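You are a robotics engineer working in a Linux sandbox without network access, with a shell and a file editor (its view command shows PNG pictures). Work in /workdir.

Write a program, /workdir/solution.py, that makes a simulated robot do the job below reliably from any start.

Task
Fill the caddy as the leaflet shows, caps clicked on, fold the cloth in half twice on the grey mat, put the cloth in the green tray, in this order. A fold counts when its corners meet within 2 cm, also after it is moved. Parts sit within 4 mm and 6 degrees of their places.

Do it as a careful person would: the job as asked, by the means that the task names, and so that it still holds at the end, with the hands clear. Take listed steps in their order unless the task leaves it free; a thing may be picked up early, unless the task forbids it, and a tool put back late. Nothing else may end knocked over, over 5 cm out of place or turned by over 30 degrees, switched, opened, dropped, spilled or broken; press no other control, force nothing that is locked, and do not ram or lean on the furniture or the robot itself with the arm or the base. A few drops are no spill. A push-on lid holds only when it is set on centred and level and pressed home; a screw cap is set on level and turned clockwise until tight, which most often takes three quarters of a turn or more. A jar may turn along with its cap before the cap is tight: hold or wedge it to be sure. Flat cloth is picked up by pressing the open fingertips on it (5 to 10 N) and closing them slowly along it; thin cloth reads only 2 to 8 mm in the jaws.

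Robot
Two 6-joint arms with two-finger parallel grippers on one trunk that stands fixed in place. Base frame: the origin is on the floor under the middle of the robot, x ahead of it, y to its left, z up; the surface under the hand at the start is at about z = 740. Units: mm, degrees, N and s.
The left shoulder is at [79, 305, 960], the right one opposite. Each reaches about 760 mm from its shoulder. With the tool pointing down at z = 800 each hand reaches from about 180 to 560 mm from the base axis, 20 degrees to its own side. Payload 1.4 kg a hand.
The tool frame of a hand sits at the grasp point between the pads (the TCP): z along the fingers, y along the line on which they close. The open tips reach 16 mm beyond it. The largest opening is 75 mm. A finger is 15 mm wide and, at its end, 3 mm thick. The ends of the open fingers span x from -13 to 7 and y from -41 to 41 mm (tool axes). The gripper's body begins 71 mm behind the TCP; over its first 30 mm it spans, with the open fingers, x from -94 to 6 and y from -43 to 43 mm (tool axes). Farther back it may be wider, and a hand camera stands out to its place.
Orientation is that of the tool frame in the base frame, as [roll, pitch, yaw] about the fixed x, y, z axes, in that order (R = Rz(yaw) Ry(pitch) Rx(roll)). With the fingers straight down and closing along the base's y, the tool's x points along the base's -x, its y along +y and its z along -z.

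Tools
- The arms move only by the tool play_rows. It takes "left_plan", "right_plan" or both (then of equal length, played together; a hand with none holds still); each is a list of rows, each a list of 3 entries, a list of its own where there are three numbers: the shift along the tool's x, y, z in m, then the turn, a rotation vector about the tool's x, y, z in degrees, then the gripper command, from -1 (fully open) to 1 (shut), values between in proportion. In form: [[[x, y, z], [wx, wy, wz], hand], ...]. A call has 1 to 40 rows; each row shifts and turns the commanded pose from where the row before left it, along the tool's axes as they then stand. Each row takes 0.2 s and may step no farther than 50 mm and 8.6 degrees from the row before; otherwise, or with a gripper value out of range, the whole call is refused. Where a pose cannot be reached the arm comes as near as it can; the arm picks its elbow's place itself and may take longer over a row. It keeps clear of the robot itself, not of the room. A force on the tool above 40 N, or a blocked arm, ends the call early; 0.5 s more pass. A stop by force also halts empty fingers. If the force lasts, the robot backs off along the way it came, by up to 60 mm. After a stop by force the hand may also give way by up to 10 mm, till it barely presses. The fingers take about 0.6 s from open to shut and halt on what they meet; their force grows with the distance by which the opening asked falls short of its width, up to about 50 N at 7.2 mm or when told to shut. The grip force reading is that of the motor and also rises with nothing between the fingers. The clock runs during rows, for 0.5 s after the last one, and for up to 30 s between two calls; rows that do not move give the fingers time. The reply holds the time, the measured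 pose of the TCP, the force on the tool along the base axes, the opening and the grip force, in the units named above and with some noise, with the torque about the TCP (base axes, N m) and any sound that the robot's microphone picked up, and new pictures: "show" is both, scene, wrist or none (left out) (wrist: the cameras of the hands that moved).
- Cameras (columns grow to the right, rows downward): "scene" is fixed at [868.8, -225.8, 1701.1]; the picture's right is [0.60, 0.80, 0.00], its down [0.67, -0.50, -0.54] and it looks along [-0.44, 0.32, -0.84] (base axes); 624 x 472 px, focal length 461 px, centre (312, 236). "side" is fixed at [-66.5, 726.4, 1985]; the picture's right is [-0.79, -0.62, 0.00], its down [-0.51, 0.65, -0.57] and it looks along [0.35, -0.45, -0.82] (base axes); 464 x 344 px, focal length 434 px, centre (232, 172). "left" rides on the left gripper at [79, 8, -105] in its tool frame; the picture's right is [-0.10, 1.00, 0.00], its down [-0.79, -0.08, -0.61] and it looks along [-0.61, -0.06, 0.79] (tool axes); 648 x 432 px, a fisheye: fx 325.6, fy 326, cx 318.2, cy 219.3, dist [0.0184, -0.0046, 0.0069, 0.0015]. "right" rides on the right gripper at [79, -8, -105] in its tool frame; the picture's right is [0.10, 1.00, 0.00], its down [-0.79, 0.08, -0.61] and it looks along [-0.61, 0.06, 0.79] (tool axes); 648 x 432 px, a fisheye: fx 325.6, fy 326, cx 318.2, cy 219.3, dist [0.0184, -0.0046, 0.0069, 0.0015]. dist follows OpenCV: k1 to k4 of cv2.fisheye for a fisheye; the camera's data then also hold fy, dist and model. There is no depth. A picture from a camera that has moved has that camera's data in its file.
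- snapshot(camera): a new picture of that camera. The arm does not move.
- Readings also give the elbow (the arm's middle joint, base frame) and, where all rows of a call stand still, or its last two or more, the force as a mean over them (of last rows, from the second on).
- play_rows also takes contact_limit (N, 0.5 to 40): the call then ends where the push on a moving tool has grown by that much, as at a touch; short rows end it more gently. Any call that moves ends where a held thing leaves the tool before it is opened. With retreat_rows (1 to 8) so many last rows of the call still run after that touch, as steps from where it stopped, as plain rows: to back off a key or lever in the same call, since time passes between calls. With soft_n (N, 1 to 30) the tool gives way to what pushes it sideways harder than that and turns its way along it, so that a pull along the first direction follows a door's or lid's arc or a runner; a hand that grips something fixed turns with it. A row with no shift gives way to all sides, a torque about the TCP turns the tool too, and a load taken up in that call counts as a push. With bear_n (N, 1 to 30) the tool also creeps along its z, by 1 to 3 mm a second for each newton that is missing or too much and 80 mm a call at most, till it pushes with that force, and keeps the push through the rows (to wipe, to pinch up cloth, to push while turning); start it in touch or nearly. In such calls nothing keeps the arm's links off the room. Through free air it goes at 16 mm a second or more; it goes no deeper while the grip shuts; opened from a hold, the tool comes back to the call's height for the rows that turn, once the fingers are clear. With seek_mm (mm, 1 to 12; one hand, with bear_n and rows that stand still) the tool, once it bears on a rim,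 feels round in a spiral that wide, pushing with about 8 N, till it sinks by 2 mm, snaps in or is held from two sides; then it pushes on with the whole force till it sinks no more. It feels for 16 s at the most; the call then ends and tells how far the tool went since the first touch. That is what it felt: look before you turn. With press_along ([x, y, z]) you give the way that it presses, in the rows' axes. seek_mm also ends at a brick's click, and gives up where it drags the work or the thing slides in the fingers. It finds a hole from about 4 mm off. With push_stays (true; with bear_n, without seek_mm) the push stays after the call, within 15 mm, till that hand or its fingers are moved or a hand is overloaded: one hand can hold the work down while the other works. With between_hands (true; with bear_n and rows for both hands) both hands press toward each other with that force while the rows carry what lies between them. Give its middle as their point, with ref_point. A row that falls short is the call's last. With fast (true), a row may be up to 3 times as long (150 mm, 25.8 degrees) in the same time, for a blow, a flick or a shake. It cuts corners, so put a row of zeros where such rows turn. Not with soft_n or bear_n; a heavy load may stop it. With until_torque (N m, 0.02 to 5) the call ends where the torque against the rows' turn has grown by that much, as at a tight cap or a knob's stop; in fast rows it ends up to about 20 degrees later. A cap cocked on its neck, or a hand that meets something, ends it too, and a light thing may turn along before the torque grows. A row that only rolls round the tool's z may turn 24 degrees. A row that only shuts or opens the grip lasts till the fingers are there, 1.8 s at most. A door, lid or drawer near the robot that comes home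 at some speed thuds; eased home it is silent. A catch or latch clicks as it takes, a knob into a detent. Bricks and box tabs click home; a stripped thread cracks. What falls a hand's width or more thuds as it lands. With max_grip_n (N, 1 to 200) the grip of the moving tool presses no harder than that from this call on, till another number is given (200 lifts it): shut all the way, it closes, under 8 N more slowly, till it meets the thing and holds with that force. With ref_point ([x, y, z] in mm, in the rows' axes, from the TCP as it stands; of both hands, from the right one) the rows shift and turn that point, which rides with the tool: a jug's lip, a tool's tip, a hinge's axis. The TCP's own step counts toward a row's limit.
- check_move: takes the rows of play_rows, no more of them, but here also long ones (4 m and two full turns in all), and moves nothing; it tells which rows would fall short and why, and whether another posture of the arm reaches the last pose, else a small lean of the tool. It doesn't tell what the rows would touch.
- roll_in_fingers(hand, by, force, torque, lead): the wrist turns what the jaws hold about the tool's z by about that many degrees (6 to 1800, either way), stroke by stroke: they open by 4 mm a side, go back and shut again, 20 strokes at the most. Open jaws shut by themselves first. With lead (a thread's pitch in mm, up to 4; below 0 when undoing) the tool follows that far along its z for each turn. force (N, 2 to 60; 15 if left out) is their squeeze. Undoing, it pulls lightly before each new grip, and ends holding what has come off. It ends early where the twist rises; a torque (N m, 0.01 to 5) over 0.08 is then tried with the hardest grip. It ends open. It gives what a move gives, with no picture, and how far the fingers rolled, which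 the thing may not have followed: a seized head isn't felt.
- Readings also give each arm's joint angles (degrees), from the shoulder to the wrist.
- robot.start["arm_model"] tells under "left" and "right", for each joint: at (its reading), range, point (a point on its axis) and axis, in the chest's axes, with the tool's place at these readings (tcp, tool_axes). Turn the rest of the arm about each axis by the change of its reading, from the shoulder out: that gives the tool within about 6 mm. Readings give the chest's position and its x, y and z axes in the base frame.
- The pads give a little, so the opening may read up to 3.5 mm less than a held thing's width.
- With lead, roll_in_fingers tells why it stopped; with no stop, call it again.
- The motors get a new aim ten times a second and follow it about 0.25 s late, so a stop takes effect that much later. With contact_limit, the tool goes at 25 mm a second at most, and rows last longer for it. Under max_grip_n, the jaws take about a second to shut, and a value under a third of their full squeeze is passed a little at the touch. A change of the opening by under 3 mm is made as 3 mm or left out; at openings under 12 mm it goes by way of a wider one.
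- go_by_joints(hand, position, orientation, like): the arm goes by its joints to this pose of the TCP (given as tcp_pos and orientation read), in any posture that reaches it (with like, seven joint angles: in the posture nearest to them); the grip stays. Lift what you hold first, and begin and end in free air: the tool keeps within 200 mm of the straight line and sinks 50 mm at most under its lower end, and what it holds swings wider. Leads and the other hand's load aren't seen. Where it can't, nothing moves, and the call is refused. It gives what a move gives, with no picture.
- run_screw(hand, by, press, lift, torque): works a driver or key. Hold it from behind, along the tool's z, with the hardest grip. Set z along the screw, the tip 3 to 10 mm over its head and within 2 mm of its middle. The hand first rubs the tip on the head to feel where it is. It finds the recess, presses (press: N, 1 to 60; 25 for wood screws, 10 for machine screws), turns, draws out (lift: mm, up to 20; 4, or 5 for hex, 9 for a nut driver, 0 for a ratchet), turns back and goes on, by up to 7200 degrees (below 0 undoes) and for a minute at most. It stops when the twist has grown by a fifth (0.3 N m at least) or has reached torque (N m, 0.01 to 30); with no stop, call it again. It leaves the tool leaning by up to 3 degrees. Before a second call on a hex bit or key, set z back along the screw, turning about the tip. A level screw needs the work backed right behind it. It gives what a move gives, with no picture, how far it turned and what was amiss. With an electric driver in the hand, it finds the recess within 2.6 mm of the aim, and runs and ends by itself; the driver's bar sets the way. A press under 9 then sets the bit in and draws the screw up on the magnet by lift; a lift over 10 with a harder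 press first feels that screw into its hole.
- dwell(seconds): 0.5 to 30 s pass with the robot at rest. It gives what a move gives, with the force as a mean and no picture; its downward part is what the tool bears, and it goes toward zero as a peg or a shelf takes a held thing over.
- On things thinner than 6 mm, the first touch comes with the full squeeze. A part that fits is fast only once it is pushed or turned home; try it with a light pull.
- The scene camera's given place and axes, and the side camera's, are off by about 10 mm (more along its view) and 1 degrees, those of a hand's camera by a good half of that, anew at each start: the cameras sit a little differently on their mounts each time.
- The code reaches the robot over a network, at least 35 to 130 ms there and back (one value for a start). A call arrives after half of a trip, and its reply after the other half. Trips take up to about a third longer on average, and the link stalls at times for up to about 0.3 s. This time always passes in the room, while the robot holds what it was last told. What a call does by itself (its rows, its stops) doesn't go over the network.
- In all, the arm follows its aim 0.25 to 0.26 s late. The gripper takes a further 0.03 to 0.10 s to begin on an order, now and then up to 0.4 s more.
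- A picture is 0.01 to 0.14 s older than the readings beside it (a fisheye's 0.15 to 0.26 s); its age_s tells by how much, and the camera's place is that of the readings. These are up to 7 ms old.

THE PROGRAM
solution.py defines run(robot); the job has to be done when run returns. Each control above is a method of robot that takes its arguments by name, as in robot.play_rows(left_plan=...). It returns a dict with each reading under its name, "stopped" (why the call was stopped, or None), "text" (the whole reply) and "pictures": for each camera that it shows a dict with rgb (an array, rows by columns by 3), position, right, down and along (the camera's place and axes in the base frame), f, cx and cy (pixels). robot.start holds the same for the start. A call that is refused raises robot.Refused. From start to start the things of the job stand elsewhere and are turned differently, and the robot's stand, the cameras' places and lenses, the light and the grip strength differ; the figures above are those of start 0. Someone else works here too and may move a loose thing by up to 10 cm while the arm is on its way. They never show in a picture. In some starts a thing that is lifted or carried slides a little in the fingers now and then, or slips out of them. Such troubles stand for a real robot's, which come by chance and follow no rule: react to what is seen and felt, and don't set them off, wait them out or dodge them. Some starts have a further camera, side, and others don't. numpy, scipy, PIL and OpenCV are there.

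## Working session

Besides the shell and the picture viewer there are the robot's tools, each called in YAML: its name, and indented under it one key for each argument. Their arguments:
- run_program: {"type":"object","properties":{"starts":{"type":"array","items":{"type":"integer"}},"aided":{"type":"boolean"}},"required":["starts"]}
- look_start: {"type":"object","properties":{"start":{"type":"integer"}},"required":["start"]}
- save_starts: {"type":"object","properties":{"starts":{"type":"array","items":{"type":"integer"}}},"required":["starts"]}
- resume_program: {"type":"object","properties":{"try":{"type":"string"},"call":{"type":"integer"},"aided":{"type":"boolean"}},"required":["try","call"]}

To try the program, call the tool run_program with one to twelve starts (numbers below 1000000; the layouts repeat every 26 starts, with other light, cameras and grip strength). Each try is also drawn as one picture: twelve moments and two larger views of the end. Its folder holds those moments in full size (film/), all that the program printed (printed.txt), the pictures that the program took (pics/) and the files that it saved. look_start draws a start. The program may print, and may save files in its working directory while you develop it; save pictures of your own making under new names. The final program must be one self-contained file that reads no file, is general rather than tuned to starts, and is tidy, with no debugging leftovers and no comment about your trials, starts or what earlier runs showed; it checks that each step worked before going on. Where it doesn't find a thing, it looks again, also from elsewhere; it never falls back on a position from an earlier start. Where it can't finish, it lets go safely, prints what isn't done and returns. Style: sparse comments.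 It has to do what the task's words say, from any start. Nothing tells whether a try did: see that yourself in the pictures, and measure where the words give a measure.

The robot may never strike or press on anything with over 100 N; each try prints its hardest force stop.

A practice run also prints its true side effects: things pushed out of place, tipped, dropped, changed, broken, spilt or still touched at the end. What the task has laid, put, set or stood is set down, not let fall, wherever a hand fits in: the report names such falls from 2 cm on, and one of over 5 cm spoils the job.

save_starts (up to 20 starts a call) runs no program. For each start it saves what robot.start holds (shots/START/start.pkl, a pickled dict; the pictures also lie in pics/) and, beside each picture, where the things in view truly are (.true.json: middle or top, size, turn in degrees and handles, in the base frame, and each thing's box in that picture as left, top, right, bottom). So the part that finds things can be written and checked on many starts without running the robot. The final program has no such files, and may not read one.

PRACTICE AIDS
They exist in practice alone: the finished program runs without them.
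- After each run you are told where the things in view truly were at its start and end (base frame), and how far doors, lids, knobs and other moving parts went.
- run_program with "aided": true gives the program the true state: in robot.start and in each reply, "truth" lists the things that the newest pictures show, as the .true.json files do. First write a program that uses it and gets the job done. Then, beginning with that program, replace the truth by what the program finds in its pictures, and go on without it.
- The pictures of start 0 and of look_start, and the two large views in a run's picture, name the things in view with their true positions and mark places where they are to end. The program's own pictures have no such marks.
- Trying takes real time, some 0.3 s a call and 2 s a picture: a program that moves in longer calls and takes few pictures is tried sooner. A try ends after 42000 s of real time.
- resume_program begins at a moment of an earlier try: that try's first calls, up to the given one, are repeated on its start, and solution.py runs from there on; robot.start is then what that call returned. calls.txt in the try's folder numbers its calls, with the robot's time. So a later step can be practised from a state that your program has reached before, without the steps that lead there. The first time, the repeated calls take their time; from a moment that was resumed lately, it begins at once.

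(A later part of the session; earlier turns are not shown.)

```bash
cd /workdir; ./uv.sh 156 FOLD_AGAIN gripped STOW; python3 t80.py 156 156
```

```text
0: thick25 F1 1,-3|-6,6 F2 0,0,3|3,1,2|-4,3,9 S10/7 gripped 2,-1,2|3,0,1|-1,0,4 S5/4 STOW 4,0,5|7,-1,2|4,1,8 S9/7
3: thick23.6 F1 -7,-8|-10,4 F2 6,3,8|-1,0,5|-4,2,13 S14/9 gripped 3,0,3|0,0,2|-6,1,9 S11/9 STOW 4,7,2|4,-1,3|-2,6,16 S17/10
4: thick23.6 F1 -3,-10|-7,-0 F2 4,3,4|6,-4,3|-4,4,5 S12/12 gripped 3,0,9|2,1,1|-8,1,14 S16/11 STOW 13,-8,4|11,-7,3|1,-1,4 S16/15
12: thick24,press2(3,7) F1 -5,-6|-5,4 F2 4,-1,4|-1,1,3|-4,1,9 S10/9 gripped -2,-1,18|1,0,2|-8,1,15 S18/9 STOW 1,-5,11|0,-3,10|-4,1,11 S12/7
13: thick24,press2(3,7) F1 -4,-4|-6,2 F2 9,-6,0|-6,11,1|-4,2,17 S23/23 gripped 11,-1,9|-5,-1,1|-5,-1,15 S17/16 STOW 284,16,-28|265,4,-28|275,33,-12 S286/284
14: thick25 F1 -3,-7|-11,3 F2 -4,4,7|-6,-3,6|-4,1,9 S10/7 gripped -2,-1,1|-6,0,1|-3,0,3 S6/6 STOW -1,-1,5|-1,-3,4|-2,-2,7 S8/3
18: thick23.6 F1 -5,-9|-10,4 F2 3,-1,3|0,-1,1|-2,1,7 S7/5 gripped 2,-1,5|-1,-1,1|-4,-1,7 S8/6 STOW 4,-4,7|2,-5,4|0,-3,8 S9/6
22: thick23.6 F1 -8,-5|-9,7 F2 12,-2,0|-4,3,3|-2,-2,10 S17/17 gripped 15,1,19|-5,-1,11|0,1,16 S24/20 STOW 7,-31,-3|6,-11,-2|11,1,1 S33/32
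30: thick25 F1 -2,-10|-6,3 STUCK the two left corners could not be pick
44: thick25 F1 -4,-1|-7,19 F2 23,2,0|-4,12,1|-7,0,16 S34/30 gripped 23,1,23|-11,-1,2|-26,5,38 S51/49 STOW 15,-8,0|4,15,2|5,25,19 S40/35
56: thick24,press2(3,7) F1 -4,-8|-6,3 STUCK stopped in row 7 (left hand): the held
70: thick24,press2(3,7) F1 -1,-5|-10,7 F2 20,-4,0|-6,10,2|-10,-6,8 S31/30 gripped 18,2,28|-4,0,3|-1,0,19 S33/22 STUCK the cloth does not lie in the tray
30 156/0l n1 in20,23 F-1 sl-3 op2.7 lz3,0 >-1,0|-21,-2,10
33 156/3l n1 in21,25 F-11 sl-3 op2.5 lz5,1 >4,1|-11,-1,12
34 156/12l n1 in24,24 F-8 sl-2 op2.0 lz6,3 >2,1|-21,1,10
34 156/14l n1 in24,24 F-7 sl-1 op2.8 lz4,0 >-5,4|-5,-1,9
34 156/13l n2 in22,26 F-6 sl-6 op2.7 lz15,8 >9,-6|-4,2,17
34 156/70l n1 in20,28 F-4 sl-3 op1.9 lz8,4 >20,-4|-10,-6,8
35 156/22l n1 in24,26 F-9 sl0 op2.7 lz11,3 >12,-2|-2,-5,11
37 156/18l n1 in22,30 F-10 sl4 op1.9 lz8,-1 >3,-1|-15,4,6
37 156/44l n2 in19,32 F-4 sl-1 op3.0 lz18,-2 >23,2|-7,0,16
38 156/4l n2 in27,27 F-9 sl-2 op2.3 lz16,8 >2,6|-20,1,5
```

```bash
cd /workdir; wc -c src/*; cat src/l_pinch.py
```

```text
  3795 src/a_kin.py
  4551 src/b_shapes.py
  5871 src/c_arm.py
  8141 src/d_view.py
  9045 src/e_calib.py
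 13294 src/f_things.py
  7264 src/g_motion.py
  6243 src/h_survey.py
 11102 src/i_plan.py
 18793 src/j_hands.py
  7155 src/k_caddy.py
 12302 src/l_pinch.py
 21824 src/m_cloth.py
  1313 src/n_run.py
130693 total
TIP = np.array([.75, 0, 16])
LEANS = range(-30, 61, 3)
HELD = 1.1
THICK = {1: 1.5, 2: 2.2, 4: 3.3}
PRESS = {1: (2, 8), 2: (1.5, 3.5), 4: (3.5, 10)}


def fingertip(R):
    """The lowest point of the shut fingers, in the tool's axes."""
    return TIP + np.multiply.outer(np.clip(R[..., 2, 0] / .1, -1, 1), [-6.25, 0, 0])


def slant(tool):
    return float(np.degrees(np.arccos(-tool.R[2, 2])))


def persist(move, *args, **options):
    """Goes on with a move during which the cloth may leave the fingers."""
    for _ in range(3):
        with suppress(Slipped):
            return move(*args, **options)


def level(spot, z=MAT):
    return np.r_[spot[:2], z]


def cloth_corner(views, rough, one, other, z, radius=40.):
    """Where the cloth's edges that face the two directions meet near a spot; None if that is out of sight."""
    grid = Map(rough[0] - 2 * radius, rough[0] + 2 * radius, rough[1] - 2 * radius, rough[1] + 2 * radius, 1.)
    layers = tint(grid.layers(views, z), 'cloth')
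    blue = cv2.morphologyEx(np.uint8(cv2.GaussianBlur(np.float32(consensus(layers)), (0, 0), .8) > .5), cv2.MORPH_OPEN, np.ones((3, 3), np.uint8))
    _, labels, stats, _ = cv2.connectedComponentsWithStats(blue)
    if stats[1:, 4].max(initial=0) < 500:
        return None
    points = grid.spots(z)[labels == 1 + stats[1:, 4].argmax()]
    tip = points[(points @ (one + other)).argmax()]
    near = points[norm(points - tip) < 20] - tip
    corner = tip + one * np.percentile(near @ one, 99.5) + other * np.percentile(near @ other, 99.5)
    unseen = np.isnan(layers).all(0)[norm(grid.xy - corner[:2]) < 5]
    return None if unseen.any() or norm((corner - rough)[:2]) > radius else level(corner)


def top_corner(view, rough, out, radius):
    """The tip of the pack's top layer near a corner that points a way, by the shade along its edges; None if it is not seen."""
    grid = Map(-80, 25, -80, 25, .5)
    spots = rough + grid.spots(8) @ rot(2, 45 - bearing(out))
    colour, seen = sample(view.colour, view.pixels(spots)), view.sees(spots)
    shade, blue = np.log(colour.sum(-1) + .05), cv2.GaussianBlur(np.float32(tint(colour, 'cloth')), (0, 0), 1.5)
    offsets = Map(-36, 36.1, -36, 36.1, .5).xy
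    smear = lambda image, weight: cv2.filter2D(np.float32(image), -1, np.float32(share(weight)))

    def edge(across, along):
        band = lambda image, at: smear(image, np.exp(-((across - at) / .8) ** 2 - (along / 4) ** 2))
        step = band(shade, -1.2) - band(shade, 1.2) - .3 * (band(shade, -4) - band(shade, 4))
        on_cloth = band(blue, 2.5) ** 2
        sure = (np.clip((step - .012) / .04, 0, 1) * on_cloth + .45 * (1 - on_cloth)) * band(blue, -2) ** 2 * (band(seen, 0) > .99)
        return smear(sure, np.exp(-(across / .6) ** 2 + along / 25) * (along < 0))

    one, other = (np.max([edge(*np.moveaxis(axes @ rot(2, angle)[:2, :2], -1, 0)) for angle in range(-21, 22, 3)], 0) for axes in (offsets, offsets[..., ::-1]))
    score = (2 * np.sqrt(np.abs(one * other)) - .003 * grid.xy.sum(-1)) * (norm(grid.xy + radius / 4) < radius)
    return level(spots.reshape(-1, 3)[score.argmax()], rough[2]) if score.max() > .6 else None


def blueness(view, spots):
    """The share of the spots in sight that have the cloth's colour."""
    seen = view.sees(spots)
    return float(np.sum(tint(sample(view.colour, view.pixels(spots)), 'cloth') * seen) / max(seen.sum(), 1))


class Pincher(Filler):
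    """Picks up, carries and smooths cloth."""

    def tip(self, arm):
        return (arm.tool() * Pose(TIP)).p

    def off_mat(self, spot):
        return np.abs(self.mat.inv().carry(spot[None])[0, :2]).max() - MAT_HALF

    def ground(self, spot):
        return MAT if self.off_mat(spot) < 4 else TABLE

    def posture(self, arm, spot, way, facing, leans=LEANS, pitch=0., width=40., also=(), twists=(0,), apart=True, skip=(), lean=0.):
        """A pose that brings the fingertips to a spot, closing along the way, tilted and twisted as little as reach and room allow.

        The same axes must also serve at the given shifts from the spot."""
        leaned, pitched, twisted = np.array(list(product(leans, range(-39, 64, 3), twists)), float).T
        R = turn(np.outer(twisted, UP)) @ turn(np.outer(-leaned, np.cross(UP, way))) @ aim(bearing(way) + 90 * facing, pitched)
        tools = Pose(spot - R @ TIP + 6.25 * np.abs(R[:, 2, :1]) * UP, R)
        cost = (leaned - lean) ** 2 + .4 * (pitched - pitch) ** 2 + .5 * twisted ** 2 + (twisted / 6.5) ** 4
        joints = [arm.joints(tools.shifted(shift)) for shift in [0 * UP, *also]]
        good = np.nonzero(np.all([slack(q) >= 4 for q in joints], 0))[0]
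        good = good[np.argsort(cost[good])][:800]
        for q in joints * bool(len(good)):
            balls = arm.balls(q[good], width)
            height = np.where(balls[..., 3] > 0, balls[..., 2] - balls[..., 3] - MAT - 15, np.inf).min(-1)
            room = np.minimum(gap(self.obstacles(arm, skip)[1:], balls, 15), height + 5)
            if apart:
                room = np.minimum(room, gap(self.other(arm).solids(), balls, 55) - 40)
            cost[good] += np.where(room > 4, 3 * (15 - room) ** 2, np.inf)
        if np.isinf(cost[good].min(initial=np.inf)):
            raise Stuck('the cloth is out of reach')
        return tools[good[cost[good].argmin()]]

    def carry(self, vias, step=15., width=None, free=True):
        """Takes each arm straight from pose to pose, all in step, while the fingers may open to a width."""
        paths, last = {arm: [] for arm in vias}, {arm: arm.tool() for arm in vias}
        for goals in zip(*vias.values()):
            n = int(max(max(norm(goal.p - last[arm].p) / step, norm(turn_of(last[arm].R.T @ goal.R)) / 5) for arm, goal in zip(vias, goals))) + 1
            for arm, goal in zip(vias, goals):
                path = arm.joints(last[arm].toward(goal, np.arange(n + 1) / n))
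                good = np.nonzero(slack(path) > -3)[0]
                if not len(good):
                    raise Stuck('the cloth is out of reach')
                paths[arm] += list(resample(path[good], np.interp(np.arange(1, n + 1), good, np.arange(len(good)))))
                last[arm] = goal
        if width is None:
            self.follow({arm: np.array(path) for arm, path in paths.items()}, free)
        else:
            self.play({arm: arm.orders(path) for arm, path in paths.items()}, [arm.grip] + [jaw(opening) for opening in np.linspace(max(arm.opening, 13), width, len(paths[arm]) - 1)])

    def touch(self, arm, tool, force, point=None):
        """Lowers the fingertips to a pose and presses with them."""
        point = fingertip(tool.R) if point is None else point
        self.carry({arm: [tool.shifted(12 * UP)]}, 20)
        self.settle(arm, tool.p + tool.R @ point + 10 * UP, point, 1.2)
        self.nudge(arm, -11 * UP, point, free=False)
        self.play({arm: np.linspace(arm.order, self.bearing_on(arm, force, point), 4)[1:]})

    def sideways(self, arm, shift):
        """The change of the motor orders that shifts the fingertips a little."""
        return np.r_[np.linalg.solve(arm.levers(fingertip(arm.tool().R))[:, :3], shift), 0, 0, 0]

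    def astride(self, arm, edge, way, facing, depth, layers):
        """The pose and opening with one fingertip outside an edge, clear of the mat's rim, and the other so deep on the cloth."""
        out = min(range(6, 23, 4), key=lambda out: -4 < self.off_mat(edge - out * way) < 10)
        outer, inner, width = self.ground(edge - out * way), self.ground(edge + depth * way) + THICK[layers], depth + out
        spot = level(edge + way * (depth - out) / 2, (outer + inner) / 2)
        tool = self.posture(arm, spot, way, facing, [np.degrees((inner - outer) / width)], width=width, also=[40 * UP, way * width / 2])
        return tool.shifted(level(tool.R[:, 0], 0) * np.clip(25 * tool.R[2, 0], K('side', -9), 4.5)), width

    def rise(self, arm, height=35.):
        goal = self.tip(arm) + height * UP
        for _ in range(3):
            with suppress(Halted):
                return self.nudge(arm, goal - self.tip(arm), TIP, 3)

    def hover(self, arm, tool, width):
        self.grip(arm, width, max_grip_n=200)
        self.travel(arm, arm.joints(tool.shifted(40 * UP)))

    def watch(self, arm, spot, offset=200 * UP):
        """A picture of a spot from about so far off, past the open fingers."""
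        draw = lambda low, high: self.chance.uniform(low, high, 4000)
        R = turn(np.degrees(np.arccos(unit(offset)[2])) * unit(np.cross(UP, offset))) @ aim(draw(-180, 180), draw(-40, 5), draw(-22, 22))
        offsets = -norm(offset) * R @ SIGHT
        q = arm.joints(Pose(spot + offsets - R @ arm.mount.p, R))
        cost, good = norm((q - arm.q) * EFFORT) / 6 + norm(offsets - offset), np.nonzero(slack(q) > 5)[0]
        good = good[np.argsort(cost[good])][:300]
        if len(good):
            balls = arm.balls(q[good], OPEN)
            good = good[(gap(self.obstacles(arm), balls) > 12) & (gap(self.other(arm).solids(), balls, 50) > 40)]
        if not len(good):
            raise Stuck('no camera can be brought over the cloth')
        self.travel(arm, q[good[0]])
        self.grip(arm, OPEN)
        return self.look(arm)

    def drag(self, goals):
        """Slides fingertips that bear on the cloth."""
        for _ in range(3):
            misses = {arm: level(goal - self.tip(arm), 0) for arm, goal in goals.items()}
            orders = {arm: arm.order + np.outer([.33, .67, 1], self.sideways(arm, miss)) for arm, miss in misses.items() if norm(miss) > 2.5}
            if orders:
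                self.play(orders)

    def pat(self, arm, spot, out, force=3.5, shift=0 * UP):
        """Presses the shut fingers on the cloth, and slides its top layer along."""
        tool = self.posture(arm, spot, np.cross(UP, out), -1, [0], 8, 0, [40 * UP, shift], (0, -8, 8, -16, 16))
        self.hover(arm, tool, 0)
        self.touch(arm, tool, -force * UP)
        self.drag({arm: self.tip(arm) + shift})
        self.relax(arm)
        self.rise(arm)

    def scoop(self, arm, tool, way, layers):
        """The inner finger holds the cloth down while the outer one sweeps the edge up against it; tells whether that caught it.

        The hand's lean keeps the outer finger on the ground, also up the mat's edge."""
        self.touch(arm, tool, PRESS[layers] @ np.array([way, -UP]))
        self.fingers(arm, way)  # dev
        widths, tool = np.r_[np.linspace(arm.opening, 13, int(arm.opening / 5)), 0, 0, 0], arm.tool()
        pin = self.tip(arm) + way * arm.opening / 2
        drops = [self.ground(pin) + THICK[layers] - self.ground(pin - (width - 6 * (width < widths[0])) * way) for width in widths]
        leans = np.degrees(drops / np.maximum(widths, 16) - drops[0] / widths[0]).clip(max=90 * (layers > 1 or drops[0] > THICK[1] + 1))
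        tools = Pose(pin - np.outer(widths / 2, way), turn(np.outer(leans, np.cross(way, UP))) @ tool.R) * Pose(-TIP)
        changes = arm.joints(tools) - arm.joints(tool)
        if not np.isfinite(changes).all():
            changes = np.outer((widths[0] - widths) / 2, self.sideways(arm, way))
        with suppress(Slipped):
            self.play({arm: arm.order + changes[1:]}, [arm.grip] + [jaw(width) for width in widths[1:-1]])
        self.fingers(arm, way)  # dev
        return self.clinch(arm)

    def straddle(self, arm, tool, force):
        """Both fingers slide over the ground and gather what lies between them; tells whether they hold it."""
        self.touch(arm, tool, -7 * UP)
        self.play({arm: np.linspace(arm.order, self.bearing_on(arm, -force * UP, fingertip(tool.R)), 3)[1:]})
        self.fingers(arm, tool.R[:, 1])  # dev
        widths = np.r_[np.linspace(arm.opening, 13, int(arm.opening / 6))[1:], 0, 0]
        with suppress(Slipped):
            self.play({arm: [arm.order] * len(widths)}, [jaw(width) for width in widths])
        self.fingers(arm, tool.R[:, 1])  # dev
        return self.clinch(arm)

    def clinch(self, arm):
        """Sees that the fingers are shut, and stops pressing down; tells whether they hold cloth."""
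        if arm.opening > 5:
            self.grip(arm, 0)
        arm.grasp = self.tip(arm)
        with suppress(Slipped):
            self.relax(arm)
        return HELD < arm.opening < 9
```

```bash
cd /workdir; cat src/m_cloth.py src/n_run.py
```

```text
SIDE = 308.
HAND = {'left': 1, 'right': -1}
PEEL = [(-178, 80, 50, 40), (-130, 98, 52, 5), (-66, 68, 46, -35), (-20, 20, 26, -45)]
WALL = Pose([-99.5, 0, 14])


class Folder(Pincher):
    """Folds the cloth and puts it into the tray."""

    def near_corners(self):
        """The left and the right corner of the edge that faces the robot."""
        views, (x, y, _) = [], self.mat.p
        for arm in self.arms * 3:
            views += self.tour(arm, self.on_mat(-80, 60 * HAND[arm.side]), 4)
            with suppress(Stuck):
                outline, cut = cloth_outline(views, Map(x - 260, x + 300, y - 320, y + 320, 2), MAT + 2)
                corners = corners_of(outline)
                left, right = map(level, np.roll(corners, -np.argmax(corners @ [-1, 1]), 0)[:2])
                if not cut.any() and abs(norm(left - right) - SIDE) < 25:
                    self.park(arm)
                    return {self.left: left, self.right: right}
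        raise Stuck('the cloth was not found lying open')

    def holding(self, arm, spot, way, pitch=0., also=(), lean=0.):
        """The pose that brings the held cloth to a spot."""
        pose = lambda shifts: self.posture(arm, spot, way, arm.facing, range(-60, 61, 3), pitch, 10, shifts, range(-40, 41, 10), False, lean=lean)
        with suppress(Stuck):
            return pose(also)
        return pose(())

    def pick(self, arm, corner, edges, depth, layers, facings):
        """Looks at a corner, whose edges face two ways, and scoops it up; returns its place and whether it is held."""
        def place():
            options = []
            for twist, facing in product(range(-40, 41, 8), facings):
                with suppress(Stuck):
                    way = rot(2, twist) @ -unit(sum(edges))
                    tool, width = self.astride(arm, corner, way, facing, depth, layers)
                    options.append((slant(tool) ** 2 + .7 * (layers * twist) ** 2 + 500 * (facing != facings[0]), facing, tool, way, width))
            if not options:
                raise Stuck('the cloth is out of reach')
            _, arm.facing, *stance = min(options, key=lambda option: option[0])
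            return stance

        for aside in (0, 30, 0, -30, 0):
            tool, _, width = place()
            with suppress(Stuck):
                self.hover(arm, tool.shifted(abs(aside) * UP - aside * level(tool.R[:, 0], 0)), width)
            view = self.look(arm)
            seen = cloth_corner([view], corner, *edges, self.ground(corner) + 2 * layers - 1, 60)
            self.tell('end ' + arm.side, seen, view)  # dev
            if seen is not None:
                miss = seen - corner
                corner = seen if layers == 1 else corner + miss * min(.4, 4 / max(norm(miss), 1))
                if not aside and (layers > 1 or norm(miss) < 15):
                    break
        facings = [arm.facing]
        tool, way, width = place()
        if jaw(width) != arm.grip:
            self.grip(arm, width)
        return corner, way, self.scoop(arm, tool, way, layers)

    def unroll(self, hinges, layers):
        """Sets the held pleats down, each at a spot and facing a way; the front finger lets go, and the rear one combs and presses them flat."""
        low, wide = 4 + 3 * layers, 42
        tools = {arm: self.holding(arm, spot + low * UP, way, also=[(norm(self.insets[arm]) + 6 + 4 * layers) * way], lean=K('lean', 6)) for arm, (spot, way) in hinges.items()}
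        rears = {arm: TIP - [0, np.copysign(wide / 2, tools[arm].R[:, 1] @ way), 0] for arm, (_, way) in hinges.items()}

        def poses(short, *ups):
            return {arm: [(tools[arm] * Pose(TIP - rears[arm])).shifted(max(norm(self.insets[arm]) - short, 0) * way + up * UP) for up in ups]
                    for arm, (_, way) in hinges.items()}

        persist(self.carry, {arm: [tool] for arm, tool in tools.items()}, free=False)
        for arm, tool in tools.items():
            persist(self.settle, arm, (tool * Pose(TIP)).p, TIP, 1.5, 2)
        self.tell('laid%.0f' % slant(tool)); self.rear('laid', hinges)  # dev
        comb = K('comb', 1) if layers > 1 else -2
        persist(self.carry, poses(np.inf, comb, comb), 6, wide)
        for arm, (tool,) in poses(np.inf, comb).items():
            self.settle(arm, (tool * Pose(rears[arm])).p, rears[arm], 1.5, 1)
        self.rear('open', hinges)  # dev
        for short in K('combs', (12,)) if layers > 1 else K('comb1', (19, 12)):
            self.carry(poses(short, comb, comb, 1 - low), 5, free=False)
            self.play({arm: np.linspace(arm.order, self.bearing_on(arm, -K('iron', 1.5) * UP, rears[arm]), 4)[1:] for arm in hinges})
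            self.rear('iron', hinges)  # dev
            self.carry(poses(short, 3, 3), 5, free=False)
        for arm in hinges:
            self.rise(arm)
        self.rear('up', hinges, layers > 1)  # dev

    def facings(self, arm, edge):
        """The ways round in which a hand may take its corner to lay it at an edge."""
        hand = arm.facing = HAND[arm.side]
        with suppress(Stuck):
            if slant(self.holding(arm, (edge * Pose([0, hand * SIDE / 2, 7])).p, edge.R @ heading(45 * hand))) < 25:
                return -hand, hand
        return [-hand]

    def take_corners(self, corners, edge):
        """Each hand takes a near corner and they pull the edge between them taut."""
        axes = rot(2, bearing(corners[self.left] - corners[self.right]) - 90)
        (ahead, left, _), insets = axes.T, {}
        for more in (0, 0, 4, 4, 12, 20):
            for arm in [arm for arm in self.arms if arm not in insets]:
                hand = HAND[arm.side]
                corners[arm], _, held = self.pick(arm, corners[arm], (-ahead, hand * left), K('h', 30) - 2 * hand + more, 1, self.facings(arm, edge))
                if held:
                    insets[arm] = level(arm.grasp - corners[arm], 0) @ axes
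                else:
                    self.rise(arm)
            if len(insets) == 2:
                down = {arm: arm.tool() for arm in self.arms}
                with suppress(Slipped):
                    self.carry({arm: [down[arm].shifted(30 * UP + HAND[arm.side] * left * shift) for shift in (0, 12)] for arm in self.arms}, free=False)
                log('   insets', *[v[:2].round() for v in insets.values()], 'span %.0f' % ((self.tip(self.left) - self.tip(self.right)) @ left))  # dev
                insets = {arm: inset for arm, inset in insets.items() if arm.opening > HELD + .15}
                if len(insets) == 2:
                    self.insets, self.span = insets, norm(self.tip(self.left) - self.tip(self.right))
                    return
                self.carry({arm: [down[arm].shifted((3 if arm in insets else 30) * UP)] for arm in self.arms})
        raise Stuck('a corner of the cloth could not be picked up')

    def site(self):
        """Where the cloth's far edge is to lie, and the arm that then best reaches both its ends."""
        options = []
        for arm, x, y, yaw in product(self.arms, (15, 0, -15, -30), (-8, 7, 22), (0, -10, 10)):
            edge = self.mat * flat(x, y, 0, yaw)
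            left, right = edge.carry(np.array([[0, SIDE / 2, 0], [0, -SIDE / 2, 0]]))
            tilt = lambda arm, spot, yaw, facing, *leans: slant(self.posture(arm, spot, edge.R @ heading(yaw), facing, *leans, width=60, twists=(-15, 0, 15)))
            cost = (x / 6) ** 4 + .3 * (y - 7) ** 2 + 2 * yaw ** 2 + 4 * max(445 - min(left[0], right[0]), 0) ** 2 + .7 * max(right[0] - 520, 0) ** 2
            with suppress(Stuck):
                if all(cost < option[0] for option in options):
                    tilts = np.array([tilt(self.left, left + 20 * heading(60), 45, -1), 2.5 * tilt(arm, left, -135, 1, [0]), tilt(arm, right, -45, 1)])
                    options.append((cost + tilts @ tilts, edge, arm))
        return min(options, key=lambda option: option[0], default=(0, self.mat, self.left))[1:]

    def far_corners(self, corners, radius):
        left = unit(corners[self.left] - corners[self.right])
        for arm in self.arms:
            view = self.look(arm)
            seen = cloth_corner([view], corners[arm], np.cross(left, UP), HAND[arm.side] * left, MAT + 1, radius)
            self.tell('far ' + arm.side, seen, view)  # dev
            corners[arm] = corners[arm] if seen is None else seen
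        log('  at', *(self.mat.inv().carry(np.array(list(corners.values())))[:, :2].round()))  # dev
        return Pose(sum(corners.values()) / 2, rot(2, bearing(corners[self.left] - corners[self.right]) - 90))

    def stretched(self, edge, back, up, yaw):
        """Where each hand holds its corner, and the way it faces, so far back and up from where the held edge is to lie."""
        return {arm: ((edge * Pose([-back - self.insets[arm][0], HAND[arm.side] * self.span / 2 - K('bias', 3), up])).p,
                      edge.R @ heading(HAND[arm.side] * yaw)) for arm in self.arms}

    def spread(self, edge, *vias):
        self.carry({arm: [self.holding(arm, *self.stretched(edge, *via)[arm]) for via in vias] for arm in self.arms}, 12, free=False)

    def fold_once(self):
        """Both hands take the near corners, draw the cloth to the near part of the mat and lay them on the far ones."""
        self.fixtures[0] = box(-2000, 2000, -2000, 2000, 0, TABLE + 22)
        goal, self.peeler = self.site()
        log('   site', (self.mat.inv() * goal).p[:2], round(bearing(goal.R[:, 0])), self.peeler.side)  # dev
        self.take_corners(self.near_corners(), goal)
        goal = goal * flat(-5, 6, 0, 5)
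        corners = {arm: (goal * Pose([20, HAND[arm.side] * SIDE / 2, 0])).p for arm in self.arms}
        self.spread(goal, (50, 235, 0))
        miss = (goal.inv() * self.far_corners(corners, 70)).p
        self.spread(goal * flat(-np.clip(miss[0], 10, 70), -np.clip(miss[1], -30, 30), 0), (50, 235, 0), (105, 165, 0))
        self.spread(self.far_corners(corners, 70), (135, 130, 10), (65, 62, 32))
        edge = self.far_corners(corners, 40)
        self.spread(edge, (20, 22, 45))
        self.unroll(self.stretched(edge, K('short', 4), 0, 45), 1)
        self.ends = corners
        self.tell('opened')  # dev
        self.even_up(self.peeler, corners[self.left], edge.R.T[:2], K('in1', 9), K('close1', 9), 20)

    def fold_again(self):
        """One hand peels the left end over: first toward the crease, which flips the end, then out to the right corners."""
        arm, corner, target = self.peeler, self.ends[self.left], self.ends[self.right]
        across = unit(target - corner)
        ahead = np.cross(UP, across)
        self.park(self.other(arm))
        for depth in K('deep', (35, 39, 46)):
            corner, way, held = self.pick(arm, corner, (ahead, -across), depth, 2, [1])
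            down = arm.tool()
            self.carry({arm: [down.shifted(22 * UP + 5 * way), self.holding(arm, level(arm.grasp + 42 * way, MAT + 38), way)]}, 12)
            view = self.look(arm)
            self.tell('raised', None, view)  # dev
            if held and not self.left_behind(view, corner + 25 * way, way):
                break
            self.carry({arm: [down.shifted(22 * UP + 5 * way), down.shifted(2 * UP)]}, 8, free=False)
            self.carry({arm: [down.shifted(4 * UP - way * depth / 2)]}, 5, depth)
            self.rise(arm)
        else:
            raise Stuck('the two left corners could not be picked up')
        inset = self.insets[arm] = level(arm.grasp - corner, 0)
        hinge = target + (inset @ ahead + K('hx', -2)) * ahead - (inset @ across - K('hy', 0)) * across
        log('   inset %.0f %.0f' % (inset @ ahead, inset @ across))  # dev
        self.carry({arm: [self.holding(arm, hinge + on * across - back * ahead + up * UP, rot(2, -yaw) @ across) for on, back, up, yaw in K('peel', PEEL)]}, K('step', 12))
        self.unroll({arm: (hinge, unit(across + ahead))}, 2)
        self.stack = target, (ahead, across)
        self.even_up(self.right, *self.stack, K('in2', -1), K('close', 6))

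    def even_up(self, arm, corner, edges, inset, leeway, radius=32):
        """Slides the top layer till its tip lies on the corner below, so far inside it."""
        out = unit(sum(edges))
        self.park(self.other(arm))
        with suppress(Stuck):
            for tries_left in range(K('slides', 4), -1, -1):
                view = self.watch(arm, corner - 15 * out)
                outmost, top = cloth_corner([view], corner, *edges, corner[2] + 3, 30), top_corner(view, corner, out, radius)
                self.tell('above', None, view); C = self.corners(); lo, hi = (2, 3) if norm(C[0] - C[1]) < 150 else (3, 0) if norm(C[3] - corner) < 100 else (2, 1)  # dev
                uv = lambda p: None if p is None else (np.array([out, np.cross(UP, out)]) @ (p - C[lo])).round()  # dev
                log('    c%d%d' % (lo, hi), uv(corner), 'outmost', uv(outmost), 'top', uv(top), uv(C[hi])); top = level(C[hi], corner[2]) if K('truth', 0) else top  # dev
                if top is None or not tries_left:
                    break
                jutting = 0 if outmost is None or norm(outmost - top) < 8 else max((outmost - corner) @ out - 6, 0)
                shift = corner + np.clip((top - corner) @ out, -inset - jutting, -inset) * out - top
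                if norm(shift) < leeway:
                    break
                self.pat(arm, top - 28 * out + 4 * UP, out, K('fs', 1.), shift * min(1, 18 / norm(shift)))

    def left_behind(self, view, corner, inward, share=.5):
        """Tells whether a picture still shows cloth where a corner lay."""
        spots = corner + np.concatenate([depth * rot(2, np.arange(-30, 31, 10)) @ unit(inward) for depth in (12, 15, 18)])
        log('   blue %.2f' % blueness(view, spots), view.sees(spots).sum())  # dev
        return blueness(view, spots) > share

    def tray_place(self):
        return flat(*self.tray.pose.p[:2], TABLE, (bearing(self.tray.pose.R[:, 0]) + 45) % 90 - 45)

    def tray_grip(self, place, goal):
        """The poses in which the right hand holds the tray's near wall before and after it has slid, and turned as far as may be."""
        arm, options, shift = self.right, [], goal.p - place.p
        for facing in (1, -1):
            with suppress(Stuck):
                tool = self.posture(arm, (place * WALL).p, place.R[:, 0], facing, also=[40 * UP, 1.1 * shift, shift + 40 * UP], width=26, skip=[self.tray])
                for part in (1, .5, 0):
                    end = Pose(goal.p, rot(2, part * bearing(goal.R[:, 0] @ place.R)) @ place.R) * place.inv() * tool
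                    options += [(slant(tool) - 60 * part - 5 * facing, tool, end)] * bool(slack(arm.joints(end)) > 2)
        if not options:
            raise Stuck('the tray is out of reach')
        return min(options, key=lambda option: option[0])[1:]

    def shift_tray(self, goal):
        arm = self.right
        for attempt in range(5):
            self.park(self.left)
            place = self.tray_place()
            if norm(goal.p - place.p) < 22 + 2 * attempt and abs(bearing(goal.R[:, 0] @ place.R)) < 11 + 3 * attempt:
                return
            tool, end = self.tray_grip(place, goal)
            self.grip(arm, 26)
            self.travel(arm, arm.joints(tool * Pose(-35 * UP)))
            self.settle(arm, (tool * Pose(TIP - 30 * UP)).p, TIP, 2)
            with suppress(Halted):
                self.glide(arm, tool, 10)
                self.grip(arm, 0, 6, max_grip_n=12)
                self.glide(arm, end, 8, False)
            self.tray.pose = (end * tool.inv() * self.tray.pose).shifted(level(self.tip(arm) - (end * Pose(TIP)).p, 0))
            self.grip(arm, 26)
            self.glide(arm, arm.tool() * Pose(-40 * UP))
            self.find(self.tray)
            log('   tray tilt %.0f' % slant(tool), (self.tray_place().p - goal.p)[:2].round(), '%.0f -> %.0f (%.0f)' % tuple(bearing(p.R[:, 0]) for p in (place, self.tray_place(), goal)))  # dev
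        raise Stuck('the tray could not be slid along')

    def dock(self, corner):
        """A place for the tray beside the mat, within reach and with its diagonal toward the pack."""
        y = self.on_mat(0, -322)[1]
        easy, utmost = SHOULDER['right'][0] + np.sqrt(np.square([490, 512]) - (y - SHOULDER['right'][1]) ** 2)
        x = np.clip(self.tray.pose.p[0], min(corner[0] + 70, easy), np.clip(corner[0] + 70, easy, utmost))
        return flat(x, y, TABLE, np.clip(.4 * (bearing([x, y] - corner[:2]) + 45), -14, 0))

    def trailing(self, spot, way, vias):
        """Poses, so far back and up from a spot, in which the right hand holds the corners along the slope of the pack behind them."""
        return [self.holding(self.right, spot - back * way + up * UP, np.cross(UP, way), pitch=K('pitch', 27) + up * K('slope', .25)) for back, up in vias]

    def all_lifted(self, corner, edges):
        """The left camera looks under the lifted corners for one that has stayed."""
        out, stayed = unit(sum(edges)), False
        with suppress(Stuck):
            view = self.watch(self.left, corner, 80 * edges[0] - 330 * edges[1] + 250 * UP)
            self.tell('lifted', None, view)  # dev
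            stayed = self.left_behind(view, corner - 3 * out, rot(2, -12) @ -out, .8)
        self.park(self.left)
        return not stayed

    def nip(self, corner, edges):
        """The right hand takes the very tips of the corners between its fingers, which twists them but leaves no crease."""
        arm, out = self.right, unit(sum(edges))
        arm.facing = -1
        grip = lambda spot, width: self.posture(arm, spot, np.cross(UP, out), -1, [0], K('pitch', 27), width, [40 * UP], (0, -8, 8, -16, 16))
        for depth, force in zip(K('d', (6, 9, 12, 16)), K('fn', (3.5, 6, 8, 8))):
            self.hover(arm, grip(corner - depth * out, 70), 70)
            view = self.look(arm)
            outmost = cloth_corner([view], corner, *edges, MAT + 5)
            self.tell('stack', [corner] + [outmost] * (outmost is not None), view)  # dev
            outmost = corner if outmost is None else outmost
            spot = corner - depth * out
            width = np.clip(26 + 2.83 * max(edges @ (outmost - spot)), 50, 72)
            self.grip(arm, width)
            if self.straddle(arm, grip(spot, width), force):
                self.tell('gripped')  # dev
                down, lift = arm.tool(), self.trailing(level(self.tip(arm)), out, K('lift', [(0, 20), (6, 45), (20, 70)]))
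                with suppress(Slipped):
                    self.carry({arm: lift}, 8)
                    if arm.opening > HELD and self.all_lifted(corner, edges):
                        return
                    self.carry({arm: lift[::-1] + [down.shifted(2 * UP)]}, 8, free=False)
            self.carry({arm: [arm.tool()] * 4}, 5, 45)
            self.rise(arm)
        raise Stuck('the corners of the pack could not be picked up')

    def tow(self):
        """Draws the pack low over the rim into the tray, so that the upper layers ride along, and lets go."""
        arm, start, tray = self.right, level(self.tip(self.right), TABLE + 4), self.tray_place()
        way = tray.R @ heading(-45)
        skew = bearing(tray.p + 112 * way - start) - bearing(way)
        spot = level(tray.p + K('corner', 110) * rot(2, np.clip(skew / 4, -3, 3)) @ way, TABLE + 4)
        last, high = rot(2, -skew / 3) @ way, K('high', 75)
        first = spot - 105 * last - start
        log('   drape skew %.0f' % skew, 'tilt %.0f' % slant(self.trailing(spot, way, [(0, 7)])[0]))  # dev
        self.carry({arm: self.trailing(start, unit(first), [(-25, high), (20 - norm(first), high)])
                    + self.trailing(spot, last, [(85, high - 15), (30, 35)]) + self.trailing(spot, way, [(0, K('drop', 7))])}, 12)
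        self.turned = rot(2, bearing(way) + skew / 4 + 45)  # dev
        self.tell('down')  # dev
        self.grip(arm, 28)
        spot = level(self.tip(arm), TABLE + 4)
        self.carry({arm: self.trailing(spot, way, [(0, 22), (0, 57)])})
        self.tell('freed')  # dev
        return spot, way

    def flatten(self, corner, out):
        """Pats the corners down if they stand up, which shows from a slant, and evens them up."""
        edges = rot(2, np.array([45, -45])) @ out
        for back in K('pats', (20, 12)):
            views = [self.watch(self.right, corner, offset) for offset in (170 * (UP - out), 200 * UP)]
            tips = [cloth_corner([view], corner + 20 * out, *edges, corner[2], 70) for view in views]
            self.tell('aslant', None, views[0])  # dev
            if tips[1] is None:
                return
            tips[0] = corner + 60 * out if tips[0] is None else tips[0]
            slopes = [(tip - view.pose.p) @ out / (view.pose.p - corner)[2] for tip, view in zip(tips, views)]
            height = (tips[1] - tips[0]) @ out / (slopes[1] - slopes[0])
            log('    height %.0f' % height, (self.corners()[[2, 1, 0, 3], 2] - corner[2]).round())  # dev
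            if height < K('stand', 17):
                return self.even_up(self.right, level(tips[1], corner[2]), edges, K('in3', 6), K('close3', 11))
            self.pat(self.right, corner - back * out + 3 * UP, out)
            self.tell('patted')  # dev

    def stow(self):
        """The right hand draws the tray within reach, tows the pack into it and slides it back."""
        corner, edges = self.stack
        self.find(self.tray)
        home = self.tray_place()
        self.shift_tray(self.dock(corner))
        self.nip(corner, edges)
        corner, out = self.tow()
        with suppress(Stuck):
            self.flatten(corner, out)
        self.shift_tray(home)
        if blueness(self.find(self.tray), self.tray.pose.carry(circle(0, 0, 8, 45))) < .8:
            raise Stuck('the cloth does not lie in the tray')
class Job(Folder):
    def survey(self):
        self.calibrate()
        self.furnish()

    def clear_off(self):
        for arm in self.arms:
            with suppress(Stuck):
                self.park(arm)
        self.park(self.left)

    def give_up(self):
        """Sets down whatever the hands hold, and takes them away."""
        self.rescue()
        arms = [arm for arm in self.arms if not arm.held and HELD < arm.opening < 9]
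        with suppress(Stuck):
            if arms:
                self.carry({arm: [arm.tool().shifted((MAT + 35 - self.tip(arm)[2]) * UP)] for arm in arms})
        for arm in arms:
            with suppress(Stuck):
                self.grip(arm, 40)
                self.rise(arm)
        with suppress(Stuck):
            self.clear_off()


def run(robot):
    job = Job(robot)
    steps = {'finding the things': job.survey, 'filling the caddy': job.fill, 'the first fold': job.fold_once,
             'the second fold': job.fold_again, 'putting the cloth into the tray': job.stow}
    for k, step in enumerate(steps.values()):
        try:
            step()
            job.clear_off()
        except Stuck as trouble:
            job.give_up()
            print(f'Stopped, as {trouble}. Not done: ' + ', '.join(list(steps)[k:]))
            return
    print('Done')
```

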